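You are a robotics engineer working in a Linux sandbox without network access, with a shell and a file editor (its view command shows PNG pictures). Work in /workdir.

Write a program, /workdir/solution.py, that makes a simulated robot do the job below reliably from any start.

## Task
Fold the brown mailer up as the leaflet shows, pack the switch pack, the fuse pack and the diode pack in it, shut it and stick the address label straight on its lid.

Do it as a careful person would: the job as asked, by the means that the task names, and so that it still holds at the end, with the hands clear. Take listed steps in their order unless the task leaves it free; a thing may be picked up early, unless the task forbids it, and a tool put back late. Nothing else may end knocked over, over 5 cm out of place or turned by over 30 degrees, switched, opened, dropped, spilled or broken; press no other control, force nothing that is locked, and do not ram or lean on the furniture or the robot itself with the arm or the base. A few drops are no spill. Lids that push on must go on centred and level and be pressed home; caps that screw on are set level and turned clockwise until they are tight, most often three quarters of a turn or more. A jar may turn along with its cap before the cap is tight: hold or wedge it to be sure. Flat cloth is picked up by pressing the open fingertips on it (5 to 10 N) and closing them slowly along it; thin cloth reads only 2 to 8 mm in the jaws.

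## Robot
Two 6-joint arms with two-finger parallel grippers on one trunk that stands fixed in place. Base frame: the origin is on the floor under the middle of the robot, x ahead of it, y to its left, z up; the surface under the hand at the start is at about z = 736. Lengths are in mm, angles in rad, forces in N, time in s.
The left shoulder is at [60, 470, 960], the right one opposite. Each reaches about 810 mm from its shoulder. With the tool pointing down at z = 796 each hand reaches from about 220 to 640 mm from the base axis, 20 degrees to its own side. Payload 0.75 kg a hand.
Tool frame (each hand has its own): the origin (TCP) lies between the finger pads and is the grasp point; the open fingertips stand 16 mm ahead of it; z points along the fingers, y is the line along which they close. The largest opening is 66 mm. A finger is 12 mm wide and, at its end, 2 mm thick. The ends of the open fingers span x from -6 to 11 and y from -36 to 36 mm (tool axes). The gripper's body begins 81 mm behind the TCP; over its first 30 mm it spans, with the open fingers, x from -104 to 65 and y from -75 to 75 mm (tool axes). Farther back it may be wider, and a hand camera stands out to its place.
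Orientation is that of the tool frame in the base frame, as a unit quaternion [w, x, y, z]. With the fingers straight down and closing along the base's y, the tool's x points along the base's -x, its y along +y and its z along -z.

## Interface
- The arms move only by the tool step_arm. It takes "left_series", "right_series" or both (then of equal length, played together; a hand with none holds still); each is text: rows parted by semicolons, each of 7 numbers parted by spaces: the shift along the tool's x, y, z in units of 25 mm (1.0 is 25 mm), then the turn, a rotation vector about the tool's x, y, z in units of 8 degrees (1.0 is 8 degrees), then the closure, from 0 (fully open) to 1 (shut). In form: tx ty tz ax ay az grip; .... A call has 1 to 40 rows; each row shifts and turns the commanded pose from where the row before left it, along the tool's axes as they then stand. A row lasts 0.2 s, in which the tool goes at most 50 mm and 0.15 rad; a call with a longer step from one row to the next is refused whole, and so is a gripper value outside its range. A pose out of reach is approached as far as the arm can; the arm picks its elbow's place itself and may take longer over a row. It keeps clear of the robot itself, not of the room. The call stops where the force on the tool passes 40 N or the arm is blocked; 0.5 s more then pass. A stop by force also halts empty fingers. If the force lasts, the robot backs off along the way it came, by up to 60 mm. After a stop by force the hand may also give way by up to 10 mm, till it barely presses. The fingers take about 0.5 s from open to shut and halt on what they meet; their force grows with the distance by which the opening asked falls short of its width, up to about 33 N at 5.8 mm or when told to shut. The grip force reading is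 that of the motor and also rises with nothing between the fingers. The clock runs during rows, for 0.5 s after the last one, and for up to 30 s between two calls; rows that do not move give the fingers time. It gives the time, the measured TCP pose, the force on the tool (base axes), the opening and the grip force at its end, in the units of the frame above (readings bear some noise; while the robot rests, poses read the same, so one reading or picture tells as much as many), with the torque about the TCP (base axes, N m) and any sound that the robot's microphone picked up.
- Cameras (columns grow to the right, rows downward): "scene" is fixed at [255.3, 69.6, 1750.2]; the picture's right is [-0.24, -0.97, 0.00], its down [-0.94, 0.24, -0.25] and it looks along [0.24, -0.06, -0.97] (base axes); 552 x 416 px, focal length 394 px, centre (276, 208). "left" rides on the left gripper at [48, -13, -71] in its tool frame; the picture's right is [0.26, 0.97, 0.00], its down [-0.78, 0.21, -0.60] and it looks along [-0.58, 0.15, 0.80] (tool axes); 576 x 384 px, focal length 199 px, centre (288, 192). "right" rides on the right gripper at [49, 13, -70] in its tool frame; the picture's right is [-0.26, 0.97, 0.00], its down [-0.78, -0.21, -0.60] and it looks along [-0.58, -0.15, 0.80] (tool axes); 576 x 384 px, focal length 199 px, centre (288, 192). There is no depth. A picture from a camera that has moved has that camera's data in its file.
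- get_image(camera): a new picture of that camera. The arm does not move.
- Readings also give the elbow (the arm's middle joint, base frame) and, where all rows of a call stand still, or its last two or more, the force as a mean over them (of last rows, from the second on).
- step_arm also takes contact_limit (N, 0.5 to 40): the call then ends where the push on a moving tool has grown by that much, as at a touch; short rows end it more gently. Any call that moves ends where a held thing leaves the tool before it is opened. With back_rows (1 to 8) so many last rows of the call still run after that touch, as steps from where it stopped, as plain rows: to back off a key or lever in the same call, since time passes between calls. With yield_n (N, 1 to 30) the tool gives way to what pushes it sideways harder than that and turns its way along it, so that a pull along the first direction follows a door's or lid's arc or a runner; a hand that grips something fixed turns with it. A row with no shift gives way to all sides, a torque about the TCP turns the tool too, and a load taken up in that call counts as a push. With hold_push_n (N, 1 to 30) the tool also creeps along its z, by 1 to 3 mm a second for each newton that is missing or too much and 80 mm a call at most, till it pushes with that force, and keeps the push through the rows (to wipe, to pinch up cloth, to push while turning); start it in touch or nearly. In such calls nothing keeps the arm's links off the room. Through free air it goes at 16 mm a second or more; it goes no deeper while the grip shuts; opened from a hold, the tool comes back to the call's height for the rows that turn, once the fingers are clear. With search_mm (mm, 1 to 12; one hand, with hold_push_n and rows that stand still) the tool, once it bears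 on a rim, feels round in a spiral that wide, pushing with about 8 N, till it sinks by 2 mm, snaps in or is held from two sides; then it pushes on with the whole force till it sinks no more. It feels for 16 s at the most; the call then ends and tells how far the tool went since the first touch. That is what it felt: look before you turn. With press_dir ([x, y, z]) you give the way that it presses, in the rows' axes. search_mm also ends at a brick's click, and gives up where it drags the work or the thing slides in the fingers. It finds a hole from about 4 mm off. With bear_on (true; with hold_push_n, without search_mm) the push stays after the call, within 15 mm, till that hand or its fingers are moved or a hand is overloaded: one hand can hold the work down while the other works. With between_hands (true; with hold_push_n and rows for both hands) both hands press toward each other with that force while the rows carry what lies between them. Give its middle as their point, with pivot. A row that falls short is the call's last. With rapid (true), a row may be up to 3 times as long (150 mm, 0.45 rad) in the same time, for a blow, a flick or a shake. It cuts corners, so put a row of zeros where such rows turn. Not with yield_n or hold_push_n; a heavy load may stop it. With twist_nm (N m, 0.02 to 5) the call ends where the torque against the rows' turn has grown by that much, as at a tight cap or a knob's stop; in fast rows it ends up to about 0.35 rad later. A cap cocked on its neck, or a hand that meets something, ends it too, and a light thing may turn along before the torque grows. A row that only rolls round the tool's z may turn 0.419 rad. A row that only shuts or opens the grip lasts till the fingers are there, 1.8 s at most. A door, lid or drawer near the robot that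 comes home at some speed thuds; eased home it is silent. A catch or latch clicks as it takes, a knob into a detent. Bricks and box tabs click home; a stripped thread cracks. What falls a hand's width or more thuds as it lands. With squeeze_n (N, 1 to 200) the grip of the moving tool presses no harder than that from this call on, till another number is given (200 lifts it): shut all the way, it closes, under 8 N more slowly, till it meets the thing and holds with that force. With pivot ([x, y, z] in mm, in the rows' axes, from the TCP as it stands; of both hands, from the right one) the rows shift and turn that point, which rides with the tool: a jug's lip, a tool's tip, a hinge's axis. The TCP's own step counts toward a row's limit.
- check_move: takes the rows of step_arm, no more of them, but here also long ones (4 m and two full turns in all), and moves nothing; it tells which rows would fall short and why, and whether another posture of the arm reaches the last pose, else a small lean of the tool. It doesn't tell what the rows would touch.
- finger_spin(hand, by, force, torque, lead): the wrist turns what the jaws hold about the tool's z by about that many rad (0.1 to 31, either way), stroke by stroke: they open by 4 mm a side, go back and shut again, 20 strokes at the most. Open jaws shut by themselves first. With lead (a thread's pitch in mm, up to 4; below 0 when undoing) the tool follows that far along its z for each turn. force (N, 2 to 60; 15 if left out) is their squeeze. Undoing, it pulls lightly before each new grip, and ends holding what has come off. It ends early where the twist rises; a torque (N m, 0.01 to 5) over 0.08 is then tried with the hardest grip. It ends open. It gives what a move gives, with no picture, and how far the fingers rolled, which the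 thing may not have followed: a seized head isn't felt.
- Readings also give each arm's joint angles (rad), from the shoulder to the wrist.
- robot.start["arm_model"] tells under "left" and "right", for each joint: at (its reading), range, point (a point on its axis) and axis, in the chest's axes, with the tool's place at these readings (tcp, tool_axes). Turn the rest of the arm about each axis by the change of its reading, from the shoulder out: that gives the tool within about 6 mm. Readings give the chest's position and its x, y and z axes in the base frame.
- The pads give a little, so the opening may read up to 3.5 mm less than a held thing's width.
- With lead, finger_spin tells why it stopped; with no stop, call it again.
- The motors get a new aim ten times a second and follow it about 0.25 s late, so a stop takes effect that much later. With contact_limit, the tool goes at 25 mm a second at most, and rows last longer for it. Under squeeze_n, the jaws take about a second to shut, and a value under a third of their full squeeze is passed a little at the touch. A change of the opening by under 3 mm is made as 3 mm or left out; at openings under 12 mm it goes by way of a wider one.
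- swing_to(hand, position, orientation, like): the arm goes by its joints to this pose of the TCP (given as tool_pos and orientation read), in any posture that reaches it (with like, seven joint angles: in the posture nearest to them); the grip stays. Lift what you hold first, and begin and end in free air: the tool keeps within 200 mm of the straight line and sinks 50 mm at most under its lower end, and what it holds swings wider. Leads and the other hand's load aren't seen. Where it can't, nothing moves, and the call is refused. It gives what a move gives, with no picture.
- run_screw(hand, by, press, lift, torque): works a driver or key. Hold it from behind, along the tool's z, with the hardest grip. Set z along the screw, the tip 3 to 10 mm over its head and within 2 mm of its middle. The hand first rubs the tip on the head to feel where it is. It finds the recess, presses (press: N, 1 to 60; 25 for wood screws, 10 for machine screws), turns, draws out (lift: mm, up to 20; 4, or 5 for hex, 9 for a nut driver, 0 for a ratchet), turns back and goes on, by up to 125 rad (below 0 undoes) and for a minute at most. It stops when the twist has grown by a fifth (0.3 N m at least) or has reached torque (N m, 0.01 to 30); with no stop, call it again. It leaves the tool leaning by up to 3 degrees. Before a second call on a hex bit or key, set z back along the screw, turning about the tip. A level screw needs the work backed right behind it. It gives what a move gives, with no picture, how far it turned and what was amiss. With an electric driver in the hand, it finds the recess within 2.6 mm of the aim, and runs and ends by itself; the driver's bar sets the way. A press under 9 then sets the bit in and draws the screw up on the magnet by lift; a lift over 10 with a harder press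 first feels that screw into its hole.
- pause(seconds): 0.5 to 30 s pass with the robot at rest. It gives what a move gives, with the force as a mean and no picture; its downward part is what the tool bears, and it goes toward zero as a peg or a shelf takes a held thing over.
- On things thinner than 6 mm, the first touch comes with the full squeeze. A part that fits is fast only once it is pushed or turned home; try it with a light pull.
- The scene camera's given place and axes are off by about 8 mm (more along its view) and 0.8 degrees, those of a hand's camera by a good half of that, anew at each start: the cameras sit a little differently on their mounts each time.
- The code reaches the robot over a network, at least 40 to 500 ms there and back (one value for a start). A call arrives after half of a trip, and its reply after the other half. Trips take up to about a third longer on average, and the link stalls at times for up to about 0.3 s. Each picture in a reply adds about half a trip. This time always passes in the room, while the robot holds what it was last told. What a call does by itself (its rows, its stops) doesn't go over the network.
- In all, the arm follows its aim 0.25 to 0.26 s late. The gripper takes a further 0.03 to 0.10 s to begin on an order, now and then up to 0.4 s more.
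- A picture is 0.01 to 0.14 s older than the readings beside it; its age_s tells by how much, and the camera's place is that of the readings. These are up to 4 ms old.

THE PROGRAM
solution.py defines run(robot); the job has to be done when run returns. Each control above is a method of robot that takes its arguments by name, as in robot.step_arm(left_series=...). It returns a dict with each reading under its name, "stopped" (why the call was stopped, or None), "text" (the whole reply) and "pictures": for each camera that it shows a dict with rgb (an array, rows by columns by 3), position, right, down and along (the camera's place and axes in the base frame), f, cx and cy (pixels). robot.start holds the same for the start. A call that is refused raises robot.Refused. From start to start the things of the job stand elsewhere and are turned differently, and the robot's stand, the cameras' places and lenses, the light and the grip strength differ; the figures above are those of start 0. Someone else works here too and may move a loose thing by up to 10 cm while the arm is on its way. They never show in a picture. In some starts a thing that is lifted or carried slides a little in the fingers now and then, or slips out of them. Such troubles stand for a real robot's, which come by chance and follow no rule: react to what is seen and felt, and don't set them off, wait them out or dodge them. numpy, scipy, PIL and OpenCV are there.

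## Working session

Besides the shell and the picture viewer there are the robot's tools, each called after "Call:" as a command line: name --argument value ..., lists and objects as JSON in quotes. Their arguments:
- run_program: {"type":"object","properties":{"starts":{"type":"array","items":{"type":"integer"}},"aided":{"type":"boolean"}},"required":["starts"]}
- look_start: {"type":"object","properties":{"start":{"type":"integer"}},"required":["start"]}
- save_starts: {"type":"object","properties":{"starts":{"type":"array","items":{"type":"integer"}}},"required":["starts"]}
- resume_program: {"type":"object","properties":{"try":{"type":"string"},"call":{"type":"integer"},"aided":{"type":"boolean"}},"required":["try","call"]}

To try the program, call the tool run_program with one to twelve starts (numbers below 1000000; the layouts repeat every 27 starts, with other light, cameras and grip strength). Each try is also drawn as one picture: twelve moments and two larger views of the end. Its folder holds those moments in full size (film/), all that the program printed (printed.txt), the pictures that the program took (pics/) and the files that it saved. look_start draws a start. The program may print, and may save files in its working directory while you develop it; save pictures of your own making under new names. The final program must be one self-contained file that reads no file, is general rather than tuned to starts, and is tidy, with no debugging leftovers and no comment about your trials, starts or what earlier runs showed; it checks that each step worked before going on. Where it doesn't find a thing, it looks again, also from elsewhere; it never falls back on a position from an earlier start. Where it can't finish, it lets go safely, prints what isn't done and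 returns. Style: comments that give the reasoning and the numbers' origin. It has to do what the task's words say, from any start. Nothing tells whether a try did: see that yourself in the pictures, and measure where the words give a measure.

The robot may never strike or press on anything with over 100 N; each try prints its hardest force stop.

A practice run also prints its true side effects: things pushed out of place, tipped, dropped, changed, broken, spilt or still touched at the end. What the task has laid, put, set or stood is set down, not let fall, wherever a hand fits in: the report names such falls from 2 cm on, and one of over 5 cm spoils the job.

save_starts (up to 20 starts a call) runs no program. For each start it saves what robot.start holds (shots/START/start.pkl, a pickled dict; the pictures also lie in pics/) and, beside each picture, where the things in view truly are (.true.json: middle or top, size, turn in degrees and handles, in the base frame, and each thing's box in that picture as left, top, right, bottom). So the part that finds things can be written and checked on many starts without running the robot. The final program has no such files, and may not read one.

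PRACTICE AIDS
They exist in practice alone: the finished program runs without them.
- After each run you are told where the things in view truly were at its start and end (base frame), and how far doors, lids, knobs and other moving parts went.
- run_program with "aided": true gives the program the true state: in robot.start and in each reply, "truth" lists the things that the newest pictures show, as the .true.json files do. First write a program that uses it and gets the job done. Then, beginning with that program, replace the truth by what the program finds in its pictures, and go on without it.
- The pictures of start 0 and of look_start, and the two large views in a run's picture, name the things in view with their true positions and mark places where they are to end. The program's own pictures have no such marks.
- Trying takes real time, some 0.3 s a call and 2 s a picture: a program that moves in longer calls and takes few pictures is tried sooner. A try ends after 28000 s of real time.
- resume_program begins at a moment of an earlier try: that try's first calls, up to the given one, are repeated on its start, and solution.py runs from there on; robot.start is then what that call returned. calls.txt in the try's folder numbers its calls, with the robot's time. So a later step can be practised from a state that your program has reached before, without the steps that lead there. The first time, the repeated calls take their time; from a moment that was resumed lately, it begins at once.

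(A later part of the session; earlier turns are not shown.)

```bash
cd /workdir && python3 dev/st3.py 050 speed moved g1 a1 e1 e2 z2 a2 | cut -c3-; python3 dev/tr.py 050_start0 60 76 l
```

```text
front w l 32 66 15 rad-0.9 50 3 66 0 -1.3 -11.3 27.2 -0|10 3 66 -0 -1.6 -9.7 25.4 -0|10 9 66 -0 -6.0 -11.0 26.5 5
front w l 42 66 15 rad-1.0 50 4 66 0 -1.1 -9.5 25.7 1|50 9 66 1 -5.0 -9.5 25.9 6|50 3 66 1 -0.2 -1.3 14.5 2|10 4 66 1 -0.2 -4.4 20.0 4
front w l 55 66 15 rad-1.0 10 8 66 0 -3.8 -10.6 29.1 6|10 9 66 0 -5.7 -13.6 34.3 9|10 2 66 -0 0.0 -2.6 20.2 2|50 3 66 1 0.2 -3.4 17.8 2
front w l 42 0 15 rad-1.0 50 7 0 1 -4.3 -12.7 34.6 1|50 7 0 1 -3.5 -14.2 36.3 1|50 2 0 1 1.1 -5.7 22.8 1|50 4 0 1 -0.5 -10.4 34.2 1
right i r 32 66 15 rad-0.6 50 6 66 0 -1.1 -3.8 17.0 7|10 0 66 1 -7.5 -12.2 20.9 2|10 7 66 0 -1.2 -4.4 18.3 8|50 4 66 0 0.3 -1.5 16.9 6
right i r 42 66 15 rad-0.6 10 0 66 1 -3.3 -6.1 17.8 2|10 0 66 1 -9.9 -13.6 21.7 2|50 0 66 2 -8.9 -13.7 22.6 3|10 1 66 2 -10.7 -13.6 20.1 2
right i r 55 66 30 rad-0.6 50 1 66 3 -5.5 -9.1 20.0 8|10 1 66 -0 -7.2 -9.2 21.0 -0|50 1 66 -0 -11.9 -14.3 23.1 -0|50 0 66 -0 -12.7 -13.2 24.0 -0
right i r 42 0 30 rad-0.7 10 5 0 -0 -0.0 -8.2 18.3 0|10 4 0 0 0.4 -9.7 18.9 1|10 8 0 1 -3.9 -12.5 23.2 1|50 7 0 1 -2.0 -11.3 21.5 1
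right i r 55 20 30 rad-0.7 10 2 21 8 -10.6 -15.0 23.5 9|10 1 20 3 -6.1 -11.2 21.0 5|50 1 20 7 -9.6 -12.2 21.3 7|10 2 20 9 -11.7 -17.0 26.3 11
left in l 32 66 15 rad-0.4 50 1 66 -0 0.6 -4.4 24.2 11|50 5 66 1 0.9 -9.7 27.6 13|50 0 66 0 1.1 -1.6 21.3 8|50 2 66 0 0.7 -24.5 19.8 1
left in l 42 66 30 rad-0.4 50 0 66 3 -25.1 -35.2 21.7 5|10 1 66 4 -38.8 -43.8 21.2 6|10 0 66 2 -11.8 -34.7 19.0 5|10 2 66 6 -12.1 -32.1 18.7 5
left in l 55 66 30 rad-0.4 50 1 66 6 -7.2 -46.6 38.4 31|50 1 66 20 -21.3 -31.1 21.6 21|50 0 66 18 -17.1 -29.6 23.9 21|50 1 66 17 -13.6 -23.2 23.0 21
left in l 42 0 0 rad-0.4 50 1 0 17 -11.9 -25.2 25.0 33|10 1 0 17 -11.8 -36.1 23.3 27|10 0 0 16 -10.8 -15.2 18.4 21|50 0 0 15 -2.3 -14.9 17.5 20
left in l 55 20 0 rad-0.4 10 1 19 22 -42.2 -45.1 23.5 21|50 0 19 20 -32.3 -34.6 22.3 20|50 1 19 22 -39.4 -45.6 23.2 21|10 0 19 19 -23.1 -27.3 21.1 19
60 l [ -35.1 -119.    31.3] is [ -36.1 -119.4   30.8] g66.1 [ 0 -1  4]
61 l [ -30.5 -102.4    7. ] is [ -31.1 -103.9    5.7] g66.1 [-3 -9  7]
62 l [ -30.5 -102.4    7. ] is [ -31.  -102.6    5.9] g66.1 [-3 -8  7]
63 l [ -30.5 -102.4    1.3] is [ -30.3 -102.1    2.1] g65.4 [ 0  0 10]
64 l [-30.5 -97.4   1.9] is [-33.7 -95.9   2.1] g66.1 [ -3 -20   9]
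65 l [-30.5 -95.7  17.1] is [-37.8 -86.7  27.1] g66.1 [  3   6 -10]
66 l [ -34.9 -118.8   31.6] is [ -36.7 -119.    32. ] g66.1 [  3   9 -10]
70 l [ -33.  -121.9   31.6] is [ -34.8 -122.1   32. ] g66.1 [  3  10 -10]
71 l [ -33.  -121.9   31.6] is [ -34.8 -122.1   32. ] g66.1 [ 3  9 -9]
72 l [ -33.  -121.9   31.6] is [ -34.8 -122.1   32. ] g66.1 [  3   8 -10]
73 l [ -30.5 -102.4    7. ] is [ -31.3 -104.5    4.1] g66.1 [ -3 -10   6]
74 l [ -30.5 -102.4    7. ] is [ -31.7 -103.2    7.2] g66.1 [ 0 -1 -8]
75 l [ -30.5 -102.4    1.1] is [ -32.  -102.7    2.2] g65.7 [ 0 -2 10]
76 l [-30.5 -97.4   2. ] is [-31.4 -95.7   1.9] g66.1 [ -5 -22   8]
```

```bash
cd /workdir
cat > dev/x_creep.py <<'E'
def trial(b,part,name,inset,N,S,lift,depth=2.6,waits=5):
    rig=b.rig; arm=part.arm; Q=PANELS[name]; out=rotate(b.mailer.pose,Q.outward); f=part.stroke.ways.finger[part.way]
    hover,down,up,*_=[k._replace(tool=shift(out*(inset-7)/2)@k.tool,gap=k.gap+7-inset) for k in b.keys(part)]
    t0=-depth*57.3/down.gap; o=[]
    D=lambda t:turn(rotate(b.mailer.pose,hinge_axis(name)),t+2.5,apply(down.tool,fingertip(-f,down.gap))-max(inset,0)*out-2*Z)@down.tool
    rig.move(Path(arm).wait(.4,gap=down.gap-8).wait(gap=down.gap).line(shift(7*Z)@D(t0),60)); rig.settle(arm,within=1)
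    def rec(full=0):
        g=arm.reading('gripper_width'); h=tipm(b,arm,-f,g); e=tipm(b,arm,f,g)
        o.append(f"g{g:.1f} s{arm.reading('grip_force'):.0f} a{SPY.angles().get(name,-9):.1f}"+(f" h{(h-Q.hinge)@Q.outward:.1f},{h[2]:.1f} e{(e-Q.hinge)@Q.outward-flap_length(name):.1f},{e[2]:.1f}" if full else ''))
    rig.move(Path(arm).line(D(t0),15).wait(.6,push=-N*Z)); rec(1)
    down=down._replace(tool=shift(apply(arm.tool(),fingertip(-f,down.gap))-apply(down.tool,fingertip(-f,down.gap)))@down.tool); arm.trim[:3]=0
    rig.move(Path(arm).line(D(t0),15).wait(gap=20).wait(.6),squeeze_n=S); rec(1)
    if lift: rig.move(Path(arm).line(D(lift),30,fingertip(f,down.gap))); rec(1)
    for k in range(waits): rig.pause(1.); rec(k==waits-1)
    rig.move(Path(arm).line(D(0),60,fingertip(f,down.gap)).wait(push=NO_PUSH).by(6*Z,20,gap=OPEN).line(hover.tool),squeeze_n=200)
    b.look(arm); log('T',name[:7],inset,N,S,lift,'|'.join(o),SPY.truth['brown mailer']['tilt'])
def main(robot):
    b=begin(robot,Handler); name='front wall'
    st=prying(b.shape,name,(25,-25),14); st.ways.cost[:]*=10
    part,=b.engage(Task([st]))
    for a in [(12,20,4,0),(12,20,8,0),(12,20,12,0),(5,20,5,4),(5,20,8,4),(5,20,8,4,3.5),(0,20,8,4),(0,10,8,4),(0,10,14,4,1)]: trial(b,part,name,*a)
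E
./go.sh x_creep 048_start0/state_52 048_start3/state_52 048_start6/state_52 039_start8/state_52 2>&1 | tail -2 | cut -c1-200
```

```text
90 197s T front w 0 10 8 4 g66.1 s0 a0.0 h-0.4,3.2 e2.8,0.5|g66.1 s0 a0.0 h-0.4,3.2 e2.8,0.5|g66.1 s0 a0.0 h-0.6,3.1 e2.5,7.7|g66.1 s0 a0.0|g66.1 s0 a0.0|g66.1 s0 a0.0|g66.1 s0 a0.0|g66.1 s0 a0.0 h-0.
95 206s T front w 0 10 14 4 g66.1 s0 a0.0 h-0.5,3.2 e2.8,2.1|g66.1 s0 a0.0 h-0.5,3.2 e2.8,2.1|g66.1 s0 a0.0 h-0.7,3.1 e2.5,7.7|g66.1 s0 a0.0|g66.1 s0 a0.0|g66.1 s0 a0.0|g66.1 s0 a0.0|g66.1 s0 a0.0 h-0
```

Call:
resume_program --try "048_start0" --call 52 --aided true

```text
start 0: the program crashed; ended at 382 s after 141 calls; force stops 0; side effects: none; picture: runs/051_start0/film.png
truly, at the start (base frame, mm): brown mailer middle [406.0, -111.0, 738.0], turned -129.0 degrees; switch pack middle [404.0, 105.0, 744.0], turned 122.0 degrees; brown mailer inside top [410.0, -113.0, 739.0], turned -129.0 degrees; fuse pack middle [424.0, 185.0, 744.0], turned -158.0 degrees; diode pack middle [598.0, 109.0, 744.0], turned -28.0 degrees; address label middle [674.0, 129.0, 812.0], turned -113.0 degrees; brown mailer right front ear middle [279.0, -139.0, 738.0], turned to -0.0 degrees (shut 90.0, open 0.0); brown mailer front wall middle [342.0, -59.0, 738.0], turned to 0.0 degrees (shut 90.0, open 0.0); brown mailer right outer wall middle [334.0, -200.0, 738.0], turned to -0.0 degrees (shut 90.0, open 0.0); brown mailer right wall top middle [312.0, -228.0, 738.0], turned to -0.0 degrees (shut 90.0, open 0.0); brown mailer left front ear middle [407.0, 20.0, 738.0], turned to -0.0 degrees (shut 90.0, open 0.0); brown mailer right inner wall middle [291.0, -254.0, 738.0], turned to -0.0 degrees (shut 90.0, open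 0.0); brown mailer right back ear middle [405.0, -242.0, 738.0], turned to 0.0 degrees (shut 90.0, open 0.0); brown mailer back wall middle [471.0, -163.0, 738.0], turned to -0.0 degrees (shut 90.0, open 0.0); brown mailer left outer wall middle [479.0, -21.0, 738.0], turned to -0.0 degrees (shut 90.0, open 0.0); brown mailer left wall top middle [501.0, 6.0, 738.0], turned to -0.0 degrees (shut 90.0, open 0.0)
truly, at the end (base frame, mm): brown mailer middle [433.0, -140.0, 738.0], turned -126.0 degrees; switch pack middle [404.0, 105.0, 744.0], turned 122.0 degrees; brown mailer inside top [436.0, -142.0, 739.0], turned -126.0 degrees; fuse pack middle [424.0, 185.0, 744.0], turned -158.0 degrees; diode pack middle [598.0, 109.0, 744.0], turned -28.0 degrees; address label middle [674.0, 129.0, 812.0], turned -113.0 degrees; brown mailer front wall middle [366.0, -91.0, 738.0], turned to 0.0 degrees (shut 90.0, open 0.0); brown mailer left front ear middle [428.0, -9.0, 738.0], turned to 0.9 degrees (shut 90.0, open 0.0); brown mailer right front ear middle [307.0, -174.0, 738.0], turned to 0.6 degrees (shut 90.0, open 0.0); brown mailer left outer wall middle [501.0, -47.0, 738.0], turned to 0.0 degrees (shut 90.0, open 0.0); brown mailer left wall top middle [522.0, -19.0, 738.0], turned to -0.0 degrees (shut 90.0, open 0.0); brown mailer right outer wall middle [365.0, -233.0, 738.0], turned to 0.0 degrees (shut 90.0, open 0.0); brown mailer back wall middle [500.0, -189.0, 738.0], turned to -0.0 degrees (shut 90.0, open 0.0); brown mailer left inner wall middle [542.0, 8.0, 738.0], turned to -0.0 degrees (shut 90.0, open 0.0); brown mailer left back ear middle [559.0, -105.0, 738.0], turned to 0.0 degrees (shut 90.0, open 0.0); brown mailer right wall top middle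 [344.0, -261.0, 738.0], turned to 0.0 degrees (shut 90.0, open 0.0)
truly, parts that move: brown mailer right front ear turns from 90 (shut) to 0 (open) degrees: -0 at the start, -0 to 0.7 on the way, 0.6 at the end; brown mailer front wall turns from 90 (shut) to 0 (open) degrees: 0 at the start, 0 to 6.4 on the way, 0 at the end; brown mailer right outer wall turns from 90 (shut) to 0 (open) degrees: -0 at the start, -0 to 0.1 on the way, 0 at the end; brown mailer right wall top turns from 90 (shut) to 0 (open) degrees: -0 at the start, -0 to -0 on the way, 0 at the end; brown mailer left front ear turns from 90 (shut) to 0 (open) degrees: -0 at the start, -0 to 1 on the way, 0.9 at the end; brown mailer right inner wall turns from 90 (shut) to 0 (open) degrees: -0 at the start, -0 to -0 on the way, -0 at the end; brown mailer right back ear turns from 90 (shut) to 0 (open) degrees: 0 at the start, 0 to 0 on the way, 0 at the end; brown mailer back wall turns from 90 (shut) to 0 (open) degrees: -0 at the start, -0.1 to -0 on the way, -0 at the end
test
```

```bash
cd /workdir && grep -v "look" runs/051_start0/log.txt
```

```text
55 124s engage R@[-25,-58,3] az-180 el90 r360
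69 150s T front w 12 20 4 0 g52.8 s0 a0.0 h11.3,3.6 e1.2,0.9|g50.9 s3 a0.0 h11.4,3.3 e-0.6,0.7|g50.9 s3 a0.0|g50.9 s3 a0.0|g50.9 s3 a0.0|g50.9 s2 a0.0|g50.9 s3 a0.0 h11.4,3.3 e-0.5,0.7 0
86 181s T front w 12 20 8 0 g53.6 s0 a0.0 h12.6,3.5 e3.4,1.0|g49.8 s6 a0.0 h12.9,3.6 e-0.2,1.0|g49.8 s6 a0.0|g49.8 s6 a0.0|g49.8 s5 a0.0|g49.8 s6 a0.0|g49.8 s6 a0.0 h12.8,3.6 e-0.2,1.0 0
103 212s T front w 12 20 12 0 g53.6 s0 a0.0 h11.3,3.9 e2.0,1.3|g50.5 s10 a-0.0 h12.8,3.9 e0.5,1.4|g50.5 s10 a-0.0|g50.5 s10 a-0.0|g50.5 s9 a-0.0|g50.5 s10 a0.0|g50.5 s10 a0.0 h12.9,3.9 e0.5,1.4 0
121 245s T front w 5 20 5 4 g60.0 s0 a0.0 h4.0,3.4 e1.2,0.8|g58.1 s4 a0.0 h4.5,3.8 e-0.3,1.1|g42.2 s2 a0.0 h8.0,3.9 e-12.7,6.5|g22.0 s1 a0.0|g19.4 s1 a0.0|g19.4 s1 a0.0|g19.4 s2 a0.0|g19.4 s1 a0.0 h17.0,3.9 e-26.5,5.0 0
135 272s T front w 5 20 8 4 g60.0 s0 a0.0 h5.7,4.4 e2.9,1.5|g56.6 s9 a0.0 h6.7,4.4 e0.5,1.7|g56.6 s9 a6.4 h6.1,5.1 e-0.2,8.7|g56.6 s9 a6.4|g56.6 s9 a6.4|g56.6 s9 a6.4|g56.6 s9 a6.4|g56.6 s8 a6.4 h6.2,5.1 e-0.1,8.7 0
149 300s T front w 5 20 8 4 g59.7 s0 a-0.0 h5.4,4.5 e2.2,0.8|g49.8 s6 a-0.0 h13.9,3.5 e0.8,0.7|g31.5 s0 a-0.0 h16.7,3.8 e-14.7,5.8|g20.9 s1 a0.0|g20.9 s1 a0.0|g20.9 s1 a0.0|g20.9 s1 a0.0|g20.9 s1 a0.0 h19.4,3.7 e-22.5,5.0 0
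163 327s T front w 0 20 8 4 g65.4 s0 a0.0 h-0.6,3.4 e2.0,0.8|g63.1 s9 a0.0 h-0.5,3.7 e-0.2,1.0|g62.7 s9 a6.3 h-0.5,3.6 e-0.8,7.6|g62.7 s8 a6.3|g62.7 s8 a6.3|g62.7 s8 a6.3|g62.7 s8 a6.3|g62.7 s8 a6.3 h-0.5,3.6 e-0.7,7.6 0
177 354s T front w 0 10 8 4 g65.0 s0 a0.0 h0.1,3.9 e2.2,1.0|g59.7 s5 a0.1 h3.8,4.0 e0.7,1.3|g59.7 s5 a6.3 h3.5,4.3 e0.3,8.2|g59.7 s5 a6.3|g59.7 s5 a6.3|g59.7 s6 a6.3|g59.7 s6 a6.3|g59.7 s5 a6.3 h3.5,4.3 e0.3,8.2 0
193 381s T front w 0 10 14 4 g65.0 s0 a0.0 h-1.6,3.7 e0.6,2.6|g20.5 s2 a-0.0 h26.8,3.8 e-15.5,3.6|g19.8 s0 a-0.0 h26.0,3.7 e-17.1,5.1|g19.8 s0 a-0.0|g19.8 s0 a-0.0|g19.8 s0 a-0.0|g19.8 s0 a-0.0|g19.8 s0 a-0.0 h23.7,3.7 e-19.4,5.1 0
```

```bash
cd /workdir
cat > dev/x_creep.py <<'E'
def trial(b,part,name,length,inset,N,S,goal,depth,clear=2.5):
    rig=b.rig; arm=part.arm; Q=PANELS[name]; M=b.mailer.pose; out=rotate(M,Q.outward); w=part.stroke.ways; f=w.finger[part.way]; ax=rotate(M,hinge_axis(name))
    gap=length-inset+clear; hover=b.keys(part)[0]; o=[]; heel=fingertip(-f,gap); spot=apply(M,w.spot[part.way]+(inset-7)*Q.outward)
    def D(t,g=gap):
        phi=np.degrees(np.arctan2(length*sind(t),length*cosd(t)-inset))
        return placed(turn(ax,phi-depth*57.3/gap)@M@w.axes[part.way],fingertip(-f,g+4),spot-2*out)
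    rig.move(Path(arm).wait(.4,gap=gap-8).wait(gap=gap).line(shift(7*Z)@D(0),60)); rig.settle(arm,within=1)
    def rec(full=0):
        g=arm.reading('gripper_width'); h=tipm(b,arm,-f,g); e=tipm(b,arm,f,g)
        o.append(f"s{arm.reading('grip_force'):.0f}"+(f" h{(h-Q.hinge)@Q.outward:.0f} e{(e-Q.hinge)@Q.outward-length:.0f} d{h[2]-e[2]:.1f}" if full else f" a{SPY.angles().get(name,-9):.0f}"))
    rig.move(Path(arm).line(D(0),15).wait(.6,push=-N*Z))
    spot=spot+apply(arm.tool(),heel)-apply(D(0),heel); arm.trim[:3]=0
    rig.move(Path(arm).line(D(0),15).wait(gap=20).line(D(0,gap-clear),15).wait(.6),squeeze_n=S); rec(1)
    g=arm.reading('gripper_width'); ok=1
    for t in [7,14,28,45]:
        if t>goal or not ok: break
        rig.move(Path(arm).line(D(t,gap-clear),40,heel)); rec(); ok=arm.reading('gripper_width')>length-3
    if not ok or goal<20: rig.move(Path(arm).line(D(0,gap-clear),60,heel).wait(push=NO_PUSH).by(6*Z,20,gap=OPEN).line(hover.tool),squeeze_n=200)
    else: b.lift_off(arm,gap=OPEN)
    b.look(arm); return int(ok),'|'.join(o)
def main(robot):
    b=begin(robot,Handler)
    for name,along,length,inset in [('tuck',(-25,25),57.2,-5),('right front ear',(-5,5),47.5,-10),('left back ear',(-5,5),47.5,-10),('right inner wall',(-25,25),62,-1.5),('front wall',[0],52.8,-8)]:
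      try:
        st=prying(b.shape,name,along,40); st.ways.cost[:]*=3
        part,=b.engage(Task([st]))
        R=[trial(b,part,name,length,inset,*a) for a in [(24,9,14,2.0),(24,9,14,2.5),(28,12,14,2.3),(24,9,45,2.3)]]
        log('T',SHORT[name],wstr(part),*[f'[{t}]' if not ok else 'ok' for ok,t in R[:-1]],R[-1][1],SPY.tstr())
      except Setback as e: log(e); b.recover()
E
./go.sh x_creep 048_start0/state_52 048_start3/state_52 048_start6/state_52 039_start8/state_52 2>&1 | tail -2 | cut -c1-200
```

```text
179 398s engage R@[0,-58,3] az-180 el90 r180
205 449s T F R@[0,-58,3] az-180 el90 r180 ok ok ok s0 h-11 e3 d2.4|s0 a0|s0 a0|s0 a0|s0 a0 M[406, -111, 738]/-129/0 
```

Call:
resume_program --try "048_start0" --call 52 --aided true

```text
start 0: the program crashed; ended at 574 s after 242 calls; force stops 1, the hardest at 40 N; side effects: none; picture: runs/052_start0/film.png
truly, at the start (base frame, mm): brown mailer middle [406.0, -111.0, 738.0], turned -129.0 degrees; switch pack middle [404.0, 105.0, 744.0], turned 122.0 degrees; brown mailer inside top [410.0, -113.0, 739.0], turned -129.0 degrees; fuse pack middle [424.0, 185.0, 744.0], turned -158.0 degrees; diode pack middle [598.0, 109.0, 744.0], turned -28.0 degrees; address label middle [674.0, 129.0, 812.0], turned -113.0 degrees; brown mailer right front ear middle [279.0, -139.0, 738.0], turned to -0.0 degrees (shut 90.0, open 0.0); brown mailer front wall middle [342.0, -59.0, 738.0], turned to 0.0 degrees (shut 90.0, open 0.0); brown mailer right outer wall middle [334.0, -200.0, 738.0], turned to -0.0 degrees (shut 90.0, open 0.0); brown mailer right wall top middle [312.0, -228.0, 738.0], turned to -0.0 degrees (shut 90.0, open 0.0); brown mailer left front ear middle [407.0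, 20.0, 738.0], turned to -0.0 degrees (shut 90.0, open 0.0); brown mailer right inner wall middle [291.0, -254.0, 738.0], turned to -0.0 degrees (shut 90.0, open 0.0); brown mailer right back ear middle [405.0, -242.0, 738.0], turned to 0.0 degrees (shut 90.0, open 0.0); brown mailer back wall middle [471.0, -163.0, 738.0], turned to -0.0 degrees (shut 90.0, open 0.0); brown mailer left outer wall middle [479.0, -21.0, 738.0], turned to -0.0 degrees (shut 90.0, open 0.0); brown mailer left wall top middle [501.0, 6.0, 738.0], turned to -0.0 degrees (shut 90.0, open 0.0)
truly, at the end (base frame, mm): brown mailer middle [407.0, -106.0, 738.0], turned -136.0 degrees; switch pack middle [404.0, 105.0, 744.0], turned 122.0 degrees; brown mailer inside top [410.0, -109.0, 739.0], turned -136.0 degrees; fuse pack middle [424.0, 185.0, 744.0], turned -158.0 degrees; diode pack middle [598.0, 109.0, 744.0], turned -28.0 degrees; address label middle [674.0, 129.0, 812.0], turned -113.0 degrees; brown mailer front wall middle [349.0, -46.0, 738.0], turned to 0.0 degrees (shut 90.0, open 0.0); brown mailer left front ear middle [424.0, 24.0, 738.0], turned to 0.2 degrees (shut 90.0, open 0.0); brown mailer right front ear middle [276.0, -119.0, 740.0], turned to 4.8 degrees (shut 90.0, open 0.0); brown mailer left outer wall middle [489.0, -26.0, 738.0], turned to 0.0 degrees (shut 90.0, open 0.0); brown mailer right outer wall middle [324.0, -186.0, 738.0], turned to 0.1 degrees (shut 90.0, open 0.0); brown mailer back wall middle [465.0, -165.0, 738.0], turned to -0.0 degrees (shut 90.0, open 0.0); brown mailer left wall top middle [514.0, -1.0, 738.0], turned to 0.0 degrees (shut 90.0, open 0.0); brown mailer right wall top middle [299.0, -210.0, 738.0], turned to -0.8 degrees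 (shut 90.0, open 0.0); brown mailer left back ear middle [537.0, -93.0, 738.0], turned to 0.2 degrees (shut 90.0, open 0.0); brown mailer right back ear middle [390.0, -236.0, 738.0], turned to 0.0 degrees (shut 90.0, open 0.0)
truly, parts that move: brown mailer right front ear turns from 90 (shut) to 0 (open) degrees: -0 at the start, -0 to 14.1 on the way, 4.8 at the end; brown mailer front wall turns from 90 (shut) to 0 (open) degrees: 0 at the start, 0 to 14.1 on the way, 0 at the end; brown mailer right outer wall turns from 90 (shut) to 0 (open) degrees: -0 at the start, -0.2 to 0.1 on the way, 0.1 at the end; brown mailer right wall top turns from 90 (shut) to 0 (open) degrees: -0 at the start, -1.1 to 1.7 on the way, -0.8 at the end; brown mailer left front ear turns from 90 (shut) to 0 (open) degrees: -0 at the start, -0 to 0.2 on the way, 0.2 at the end; brown mailer right inner wall turns from 90 (shut) to 0 (open) degrees: -0 at the start, -0 to 25.9 on the way, 6.5 at the end; brown mailer right back ear turns from 90 (shut) to 0 (open) degrees: 0 at the start, 0 to 0.1 on the way, 0 at the end; brown mailer back wall turns from 90 (shut) to 0 (open) degrees: -0 at the start, -0.1 to -0 on the way, -0 at the end
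test
```

```bash
cd /workdir && grep -v "look\|engage" runs/052_start0/log.txt
```

```text
88 191s STOP stopped in row 4 (right hand): the force on the tool passed its limit at 40 N (the readings are from after the stop); the commanded pose is now the me
90 193s a move was cut short (stopped in row 4 (right hand): the force on the tool passed )
135 286s T RFe R@[87,-78,3] az-90 el90 r360 ok ok ok s8 h-7 e1 d2.5|s7 a7|s6 a14|s0 a5|s0 a5 M[392, -167, 738]/-119/0 RFe4
155 330s the right arm cannot follow a line
214 442s T Ri R@[160,25,3] az-90 el90 r360 ok [s6 h2 e0 d2.5|s9 a7|s5 a13] ok s9 h1 e0 d2.4|s8 a7|s7 a14|s10 a26 M[402, -129, 738]/-114/0 RFe5 Ri6
229 463s drag (420.0,-120.0)/-140.0
244 480s drag (420.0,-120.0)/-140.0
294 573s T F R@[0,-58,3] az-180 el90 r360 [s4 h23 e-10 d0.3|s0 a0] ok ok s6 h-8 e1 d2.3|s6 a7|s9 a14|s0 a0 M[407, -106, 738]/-136/0 RFe5 Ri6
```

```bash
cd /workdir && cat > dev/tr2.py <<'E'
import sys,pickle; sys.path.insert(0,'/workdir'); from lib import *
f=open(f'/workdir/runs/{sys.argv[1]}/log.pkl','rb'); a,b=map(int,sys.argv[2:4]); arm={'l':'left','r':'right'}[sys.argv[4]]
np.set_printoptions(suppress=True,precision=1,linewidth=200)
while True:
    try: e=pickle.load(f)
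    except EOFError: break
    if a<=e['n']<=b and 'time' in e and arm+'_tool_pos' in e:
        sent,q,sense,push,zero,trim,foot,mount=e['cmd'][arm]; S=SHOULDER[arm]
        rep=pose_of(Rotation.from_quat(np.roll(e[arm+'_orientation'],-1)).as_matrix(),e[arm+'_tool_pos']); qm=backward(S,rep)+zero
        M=inverse(e['mailer'][0]); T=M@foot@forward(S,qm); C=M@foot@forward(S,q); g=e[arm+'_gripper_width']; t=e['true'][0]
        print(e['n'],apply(T,fingertip(1,g)),apply(T,fingertip(-1,g)),'err',apply(T,TIP)-apply(C,TIP),'dq',((qm-q)*1000).round().astype(int),'s%.0f'%e[arm+'_grip_force'],rotate(M,e[arm+'_wrist_force']).round().astype(int),[int(v) for v in t['centre'][:2]],t['yaw'])
E
python3 dev/tr2.py 052_start0 286 291 r; python3 dev/tr2.py 052_start0 126 131 r;  python3 dev/tr2.py 052_start0 57 88 r | awk 'NR%1==0' | grep -v " s0 " 
```

```text
286 [  -0.6 -106.1    7.8] [ -0.6 -43.   10. ] err [-0.6  0.6  0.1] dq [-2  0  0  1 -2 -2] s0 [-6 -1  4] [421, -122] -136.0
287 [  -0.7 -105.8    1.4] [ -0.9 -43.1   3.7] err [-0.8  0.7  0.8] dq [-1 -2  2 -1 -3 -5] s0 [-14  -5  24] [421, -122] -136.0
288 [   0.  -104.9    1.3] [ -0.6 -43.1   3.6] err [ 0.6 -0.8 -0.1] dq [ 2 -2  5 -1 -4 -7] s6 [-16  -6  21] [421, -122] -136.0
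289 [   0.3 -104.4    7.6] [ -0.4 -43.    3.6] err [ 0.8 -0.6 -0.5] dq [  4  -6  14  -6 -16  -5] s6 [-12  -4  16] [421, -122] -136.0
290 [   0.1 -103.4   14.3] [ -0.5 -43.1   3.7] err [ 0.7 -0.5 -0.4] dq [ 2 -2  6 -2 -6 -8] s9 [-15  -4  14] [421, -122] -136.0
291 [  1.9 -82.2  19.1] [  1.6 -44.3   4.2] err [ 2.7  7.5 -4.4] dq [ -9  -1  15 -13 -13 -14] s0 [-11   2  16] [420, -124] -136.0
126 [130.6 -78.2   7.3] [ 70.6 -78.2   9.4] err [ 0.6 -0.2 -0.4] dq [ 1  1  1 -2  0  3] s0 [-8  0 -8] [407, -155] -123.0
127 [130.4 -77.7   1.1] [ 70.8 -77.8   3.4] err [0.6 0.3 0.5] dq [ 0 -3  3 -2  0  0] s0 [-3 -2 23] [407, -155] -123.0
128 [128.4 -77.6   1. ] [ 72.9 -77.8   3.5] err [ 1.3  0.1 -0. ] dq [  0  -5  11  -2 -12  -2] s8 [ 2 -1 18] [406, -156] -123.0
129 [128.3 -77.5   6.9] [ 72.9 -77.7   3.6] err [ 1.3  0.2 -0.2] dq [ 1 -4  9 -5 -9  3] s7 [ 5  0 17] [406, -156] -123.0
130 [127.4 -77.5  12.7] [ 73.  -77.6   3.8] err [ 1.2  0.2 -0.2] dq [ 2 -3  8 -7 -7  4] s6 [ 6  0 13] [406, -156] -123.0
131 [120.2 -77.6  20.1] [ 77.6 -77.6   3.8] err [ 1.5  0.2 -2.6] dq [  1   1  10  -4 -14   2] s0 [ 6  0 13] [405, -157] -123.0
62 [ 25.9 209.    3.4] [ 26.6 269.7   1.3] err [ 1.8 -1.5  0.2] dq [ -1 -11  21   5 -11   7] s6 [-17  11  14] [405, -111] -129.0
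63 [ 26.5 208.7   3.3] [ 27.1 268.9   7.6] err [ 2.4 -2.  -0.4] dq [-3 -7 15 10 -4  3] s10 [-18  10  13] [405, -111] -129.0
64 [ 26.8 208.5   3.3] [ 27.5 267.5  14.5] err [ 2.7 -2.3 -0.6] dq [-1 -6 14  6 -2 10] s9 [-18  11  15] [405, -111] -129.0
71 [ 26.8 208.3   3. ] [ 27.3 269.8   0.1] err [ 2.  -1.5 -0. ] dq [ -3 -10  20  10  -9   1] s6 [-16  11  14] [419, -119] -129.0
72 [ 27.3 207.6   3.1] [ 28.  268.6   7.3] err [ 2.6 -2.4 -0.1] dq [ -1 -13  26   6 -13   8] s10 [-14   9  17] [418, -119] -130.0
73 [ 27.7 207.6   3.3] [ 28.4 267.4  14.3] err [ 3.  -2.5 -0.1] dq [  0 -12  24   3 -10  12] s9 [-19  12  15] [418, -119] -130.0
85 [ 27.4 206.8   3.1] [ 28.  270.2   0.8] err [ 1.4 -0.4  0.2] dq [ -2 -11  22   4 -15   5] s10 [-4  3 16] [425, -124] -129.0
86 [ 28.1 206.1   3.5] [ 28.9 269.    7.9] err [ 2.2 -1.2  0.3] dq [ -4 -13  25  11 -15   6] s10 [ 1  1 16] [425, -124] -130.0
87 [ 28.3 205.8   3.4] [ 29.2 267.5  14.6] err [ 2.5 -1.6 -0.1] dq [ -4 -11  21  11 -10   5] s10 [-20  13  18] [425, -124] -130.0
```

```bash
cd /workdir
python3 - <<'E'
s=open('dev/x_scoop.py').read()
s=s.replace("ks=[key(0,5)]+[key(a) for a in (0,goal,45)]","ks=[key(0,3)]+[key(a) for a in (0,goal,25,40,55)]")
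s=s.replace("flap_length(name),along,1.),(-30,-15,0,15,30),els)","flap_length(name),along,.6),(0,),els)").replace("goal=14","goal=10")
s=s.replace("hover,land,edge,up,_=b.keys(part)","hover,land,edge,up,*more=b.keys(part)")
s=s.replace("P,N,speed=u(6,20),u(-1,6),r.choice([10,50])","P,N,speed=u(6,18),u(-3,4),r.choice([10,50])").replace("push=-6*Z","push=-3*Z").replace("gap,r,n):","gap,r,n,full):")
s=s.replace("""        rig.move(Path(arm).line(off@shift(2*Z)@edge.tool,60,push=NO_PUSH).by(10*out).line(hover.tool),Path""","""        if full and k==n-1:
            for key,t in zip(more,(25,40,55)): rig.move(Path(arm).line(off@key.tool,40,push=-P*(out*cosd(t)+Z*sind(t)))); log('FULL',t,SPY.tstr())
            rig.move(Path(arm).wait(.4,push=NO_PUSH).by(20*out+20*Z)); b.lift_off(parts[1].arm)
        else: rig.move(Path(arm).line(off@shift(2*Z)@edge.tool,60,push=NO_PUSH).by(10*out).line(hover.tool),Path""")
s=s.replace("for el,gap in ((32,OPEN),(42,OPEN),(55,OPEN),(42,0),(55,20)):","for el,gap in ((84,OPEN),(70,OPEN),(78,OPEN)):").replace("else 4)","else 5,el==78)").replace("('front wall','right inner wall','left inner wall')","('front wall','right inner wall','tuck')")
open('dev/x_scoop.py','w').write(s)
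E
./go.sh x_scoop 048_start0/state_52 048_start3/state_52 048_start6/state_52 039_start8/state_52 2>&1 | grep -v "look\|FULL" | tail -12 | cut -c1-200
```

```text
94 212s drag (420.0,-160.0)/-100.0
95 219s engage R@[215,25,1] az-0 el70 r90 L@[-115,0,3] az-120 el68 r225
103 234s engage R@[215,0,1] az-0 el78 r90 L@[-115,0,3] az-120 el68 r225
121 272s drag (340.0,-200.0)/-110.0
122 277s engage R@[0,271,1] az90 el84 r90 L@[-35,0,3] az-120 el43 r180
136 306s drag (400.0,-100.0)/-140.0
137 317s engage R@[0,271,1] az90 el70 r270 L@[35,0,3] az-90 el54 r180
145 331s engage R@[0,271,1] az90 el78 r270 L@[35,0,3] az-90 el54 r180
```

Call:
resume_program --try "048_start0" --call 52 --aided true

```text
start 0: the program crashed; ended at 1109 s after 699 calls; force stops 2, the hardest at 40 N; side effects: none; picture: runs/053_start0/film.png
truly, at the start (base frame, mm): brown mailer middle [406.0, -111.0, 738.0], turned -129.0 degrees; switch pack middle [404.0, 105.0, 744.0], turned 122.0 degrees; brown mailer inside top [410.0, -113.0, 739.0], turned -129.0 degrees; fuse pack middle [424.0, 185.0, 744.0], turned -158.0 degrees; diode pack middle [598.0, 109.0, 744.0], turned -28.0 degrees; address label middle [674.0, 129.0, 812.0], turned -113.0 degrees; brown mailer right front ear middle [279.0, -139.0, 738.0], turned to -0.0 degrees (shut 90.0, open 0.0); brown mailer front wall middle [342.0, -59.0, 738.0], turned to 0.0 degrees (shut 90.0, open 0.0); brown mailer right outer wall middle [334.0, -200.0, 738.0], turned to -0.0 degrees (shut 90.0, open 0.0); brown mailer right wall top middle [312.0, -228.0, 738.0], turned to -0.0 degrees (shut 90.0, open 0.0); brown mailer left front ear middle [407.0, 20.0, 738.0], turned to -0.0 degrees (shut 90.0, open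 0.0); brown mailer right inner wall middle [291.0, -254.0, 738.0], turned to -0.0 degrees (shut 90.0, open 0.0); brown mailer right back ear middle [405.0, -242.0, 738.0], turned to 0.0 degrees (shut 90.0, open 0.0); brown mailer back wall middle [471.0, -163.0, 738.0], turned to -0.0 degrees (shut 90.0, open 0.0); brown mailer left outer wall middle [479.0, -21.0, 738.0], turned to -0.0 degrees (shut 90.0, open 0.0); brown mailer left wall top middle [501.0, 6.0, 738.0], turned to -0.0 degrees (shut 90.0, open 0.0)
truly, at the end (base frame, mm): brown mailer middle [304.0, -111.0, 738.0], turned -125.0 degrees; switch pack middle [395.0, 122.0, 744.0], turned 104.0 degrees; brown mailer inside top [307.0, -113.0, 739.0], turned -125.0 degrees; fuse pack middle [424.0, 185.0, 744.0], turned -158.0 degrees; diode pack middle [600.0, 111.0, 744.0], turned -31.0 degrees; address label middle [674.0, 129.0, 812.0], turned -113.0 degrees; brown mailer tuck flap middle [502.0, -249.0, 739.0], turned to 0.4 degrees (shut 90.0, open 0.0); brown mailer left outer wall middle [369.0, -16.0, 738.0], turned to 0.1 degrees (shut 90.0, open 0.0); brown mailer front wall middle [236.0, -63.0, 738.0], turned to 0.3 degrees (shut 90.0, open 0.0); brown mailer left front ear middle [295.0, 20.0, 738.0], turned to 0.9 degrees (shut 90.0, open 0.0); brown mailer back wall middle [372.0, -158.0, 738.0], turned to -0.0 degrees (shut 90.0, open 0.0); brown mailer lid middle [439.0, -205.0, 738.0], turned to 0.3 degrees (shut 90.0, open 0.0); brown mailer left back ear middle [429.0, -73.0, 738.0], turned to 0.9 degrees (shut 90.0, open 0.0); brown mailer left wall top middle [389.0, 12.0, 738.0], turned to 0.1 degrees (shut 90.0, open 0.0); brown mailer left lid wing middle [493.0, -127.0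, 738.0], turned to 1.0 degrees (shut 90.0, open 0.0); brown mailer left inner wall middle [409.0, 40.0, 738.0], turned to 0.1 degrees (shut 90.0, open 0.0)
truly, parts that move: brown mailer right front ear turns from 90 (shut) to 0 (open) degrees: -0 at the start, -0 to 0.1 on the way, 0 at the end; brown mailer front wall turns from 90 (shut) to 0 (open) degrees: 0 at the start, 0 to 5.2 on the way, 0.3 at the end; brown mailer right outer wall turns from 90 (shut) to 0 (open) degrees: -0 at the start, -0 to 8.9 on the way, 0 at the end; brown mailer right wall top turns from 90 (shut) to 0 (open) degrees: -0 at the start, -5.3 to 13.8 on the way, -0.5 at the end; brown mailer left front ear turns from 90 (shut) to 0 (open) degrees: -0 at the start, -0 to 4.4 on the way, 0.9 at the end; brown mailer right inner wall turns from 90 (shut) to 0 (open) degrees: -0 at the start, -5.3 to 39.3 on the way, 14.9 at the end; brown mailer right back ear turns from 90 (shut) to 0 (open) degrees: 0 at the start, 0 to 0.1 on the way, 0 at the end; brown mailer back wall turns from 90 (shut) to 0 (open) degrees: -0 at the start, -0 to 9.3 on the way, -0 at the end
test
```

```bash
cd /workdir && grep -v "look\|engage" runs/053_start0/log.txt; python3 dev/st3.py 053 P N Fi1 moved z1 e1 e2 z2 a2 | cut -c3-
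```

```text
101 191s STOP stopped in row 4 (left hand): the force on the tool passed its limit at 40 N (the readings are from after the stop); the commanded pose is now the mea
103 193s a move was cut short (stopped in row 4 (left hand): the force on the tool passed i)
184 317s drag (440.0,-100.0)/-130.0
246 404s FULL 25 M[449, -116, 745]/-130/8 F3 B8
247 405s FULL 40 M[449, -116, 746]/-130/9 F5 B9 Lo2
248 407s STOP stopped in row 3 (left hand): the force on the tool passed its limit at 40 N (the readings are from after the stop); the commanded pose is now the mea
250 409s a move was cut short (stopped in row 3 (left hand): the force on the tool passed i)
337 533s drag (380.0,-160.0)/-90.0
351 554s drag (380.0,-160.0)/-90.0
366 570s drag (380.0,-160.0)/-90.0
498 754s FULL 25 M[391, -151, 738]/-91/0 Rt10 Ri12
499 756s FULL 40 M[391, -151, 738]/-91/0 Rt14 Ri23
500 757s FULL 55 M[391, -151, 738]/-91/0 Rt11 Ri39
516 779s drag (360.0,-140.0)/-120.0
531 802s drag (360.0,-140.0)/-120.0
744 1100s FULL 25 M[307, -112, 738]/-124/0 B2 lid5 Ri15
745 1102s FULL 40 M[305, -111, 738]/-124/0 B2 lid8 tuck6 Ri15
746 1103s FULL 55 M[304, -111, 738]/-125/0 lid11 tuck14 Ri15
front w l 84 66 0 rad-0.9 11 -0 17 2 0.9 -1.5 -4.0 15.9 2|12 -2 22 3 2.4 -1.7 -4.4 19.2 2|7 -2 19 2 3.1 -1.7 -3.2 15.1 2
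front w l 70 66 0 rad-0.9 11 -0 21 6 1.1 -2.7 -7.9 19.9 4|15 -0 23 8 2.9 -6.9 -11.1 23.1 5|10 -1 19 3 1.0 -2.4 -4.1 14.3 1|15 -3 19 10 5.1 -9.7 -13.5 23.6 5|10 4 21 6 1.1 -1.8 -8.5 20.4 3
front w l 78 66 0 rad-1.0 6 -0 15 3 0.9 -1.2 -4.4 14.7 2|15 0 20 5 1.2 -6.1 -7.2 7.0 1|8 1 16 3 0.8 -1.0 -4.4 15.0 1|8 -1 15 1 1.0 -1.4 -2.7 13.8 1
right i r 84 66 0 rad-1.0 14 -2 16 10 2.7 -8.7 -10.6 15.9 -5|8 -2 1 1 12.6 -13.9 -13.9 21.4 0|12 2 17 8 2.4 -3.8 -8.4 15.7 7|17 0 20 9 6.1 -9.0 -14.4 22.8 10|15 3 18 10 3.0 -5.9 -12.2 19.9 10
right i r 70 66 0 rad-0.3 18 2 27 2 1.4 -0.3 -15.2 14.6 5|17 1 7 1 4.5 -12.9 -16.8 17.6 5|13 2 20 3 3.6 0.9 -1.5 16.0 6|8 1 12 1 3.6 1.8 0.9 13.6 4|7 4 17 0 1.2 1.9 -4.0 13.6 5
right i r 78 66 0 rad-0.3 8 3 18 2 1.4 2.3 1.1 13.5 5|8 1 13 1 3.5 1.9 1.2 12.2 4|7 -2 12 1 4.0 1.7 1.1 12.0 4|13 1 19 2 3.4 1.1 -0.3 15.3 6|8 2 13 1 3.3 2.3 1.1 13.9 5
tuck r 84 66 0 rad0.7 13 1 14 6 0.3 -3.6 -7.3 8.6 -0|7 1 8 2 2.1 -0.8 -2.6 12.2 -0|8 -2 9 2 7.9 -0.5 -2.0 15.2 -0|11 4 13 4 2.0 -2.0 -4.2 15.6 -0|13 -1 13 4 5.7 -1.2 -4.8 13.2 -0
tuck r 70 66 0 rad0.6 7 3 7 1 0.9 -1.3 -2.1 15.9 -0|15 -2 9 17 7.6 -11.0 -18.6 12.0 0|7 3 9 2 1.1 -0.6 -2.3 14.3 -0|10 0 10 8 7.7 -1.7 -9.7 13.4 0|13 3 11 12 1.3 -9.7 -12.3 12.4 0
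tuck r 78 66 0 rad0.6 17 2 16 6 0.8 -1.6 -8.0 10.5 -0|9 -1 11 5 4.7 -2.1 -4.9 14.1 -0|13 3 13 2 0.7 -1.8 -3.1 14.6 -0|16 -2 16 3 5.4 -1.3 -4.7 13.8 -0|10 -2 9 7 7.1 -1.3 -3.8 12.2 -0
```

```bash
cd /workdir
cat > dev/st4.py <<'E'
import sys,pickle,itertools; sys.path.insert(0,'/workdir'); from lib import *
for run in sys.argv[1:]:
    f=open(f'/workdir/runs/{run}/log.pkl','rb'); E=[]
    while True:
        try: E.append(pickle.load(f))
        except EOFError: break
    R=pickle.load(open(f'/workdir/runs/{run}/rows.pkl','rb')); i=0
    for r in R:
        while not(E[i]['call']=='step_arm' and abs(norm(E[i]['cmd'][r['arm']][3])-r['P'])<1e-6): i+=1
        h=lambda e:Mailer(angles=e['true'][1]).corners(r['name'])[:,2].max()+(r['name']=='front wall')*3*e['true'][0]['centre'][2]
        r['up']=h(E[i])-h(E[i-2])
    for k,v in itertools.groupby(R,lambda r:(r['name'][:7],r['arm'][0],r['el'],int(r['gap']),r['az'])):
        print(*k,' '.join(f"P{r['P']:.0f}:{r['up']:.0f}/{r['z2']-r['z0']:.0f}" for r in v))
E
python3 dev/st4.py 050_start0 053_start0
```

```text
front w l 32 66 15 P11:0/25 P10:0/23 P20:21/25
front w l 42 66 15 P9:0/24 P16:21/24 P7:10/13 P13:15/19
front w l 55 66 15 P15:26/28 P20:30/33 P7:18/19 P9:13/17
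front w l 42 0 15 P14:-0/33 P15:-0/35 P8:-0/21 P13:0/33
right i r 32 66 15 P20:12/15 P19:15/19 P17:15/16 P13:13/15
right i r 42 66 15 P7:13/16 P17:14/19 P16:17/20 P15:16/18
right i r 55 66 30 P11:28/17 P9:0/17 P14:0/19 P12:0/20
right i r 42 0 30 P9:1/17 P13:0/18 P18:1/21 P15:-1/20
right i r 55 20 30 P20:36/22 P11:23/19 P14:28/19 P20:37/23
left in l 32 66 15 P17:20/23 P17:25/26 P10:17/20 P9:1/18
left in l 42 66 30 P15:39/20 P18:41/19 P15:36/17 P14:32/17
left in l 55 66 30 P19:59/37 P12:25/20 P11:23/22 P8:22/22
left in l 42 0 0 P13:25/24 P15:35/22 P6:17/17 P6:16/17
left in l 55 20 0 P18:31/22 P14:28/21 P17:31/22 P11:24/20
front w l 84 66 0 P11:14/15 P12:16/19 P7:10/15
front w l 70 66 0 P11:16/19 P15:19/22 P10:13/13 P15:22/23 P10:17/19
front w l 78 66 0 P6:11/14 P15:6/6 P8:13/14 P8:12/13
right i r 84 66 0 P14:1/15 P8:0/18 P12:14/15 P17:19/20 P15:19/18
right i r 70 66 0 P18:29/14 P17:29/14 P13:12/12 P8:10/10 P7:20/12
right i r 78 66 0 P8:11/11 P8:8/9 P7:9/9 P13:12/12 P8:10/11
tuck r 84 66 0 P13:8/8 P7:12/12 P8:15/15 P11:15/11 P13:13/13
tuck r 70 66 0 P7:15/15 P15:13/10 P7:13/14 P10:14/10 P13:11/11
tuck r 78 66 0 P17:9/10 P9:13/13 P13:14/14 P16:13/13 P10:11/11
```

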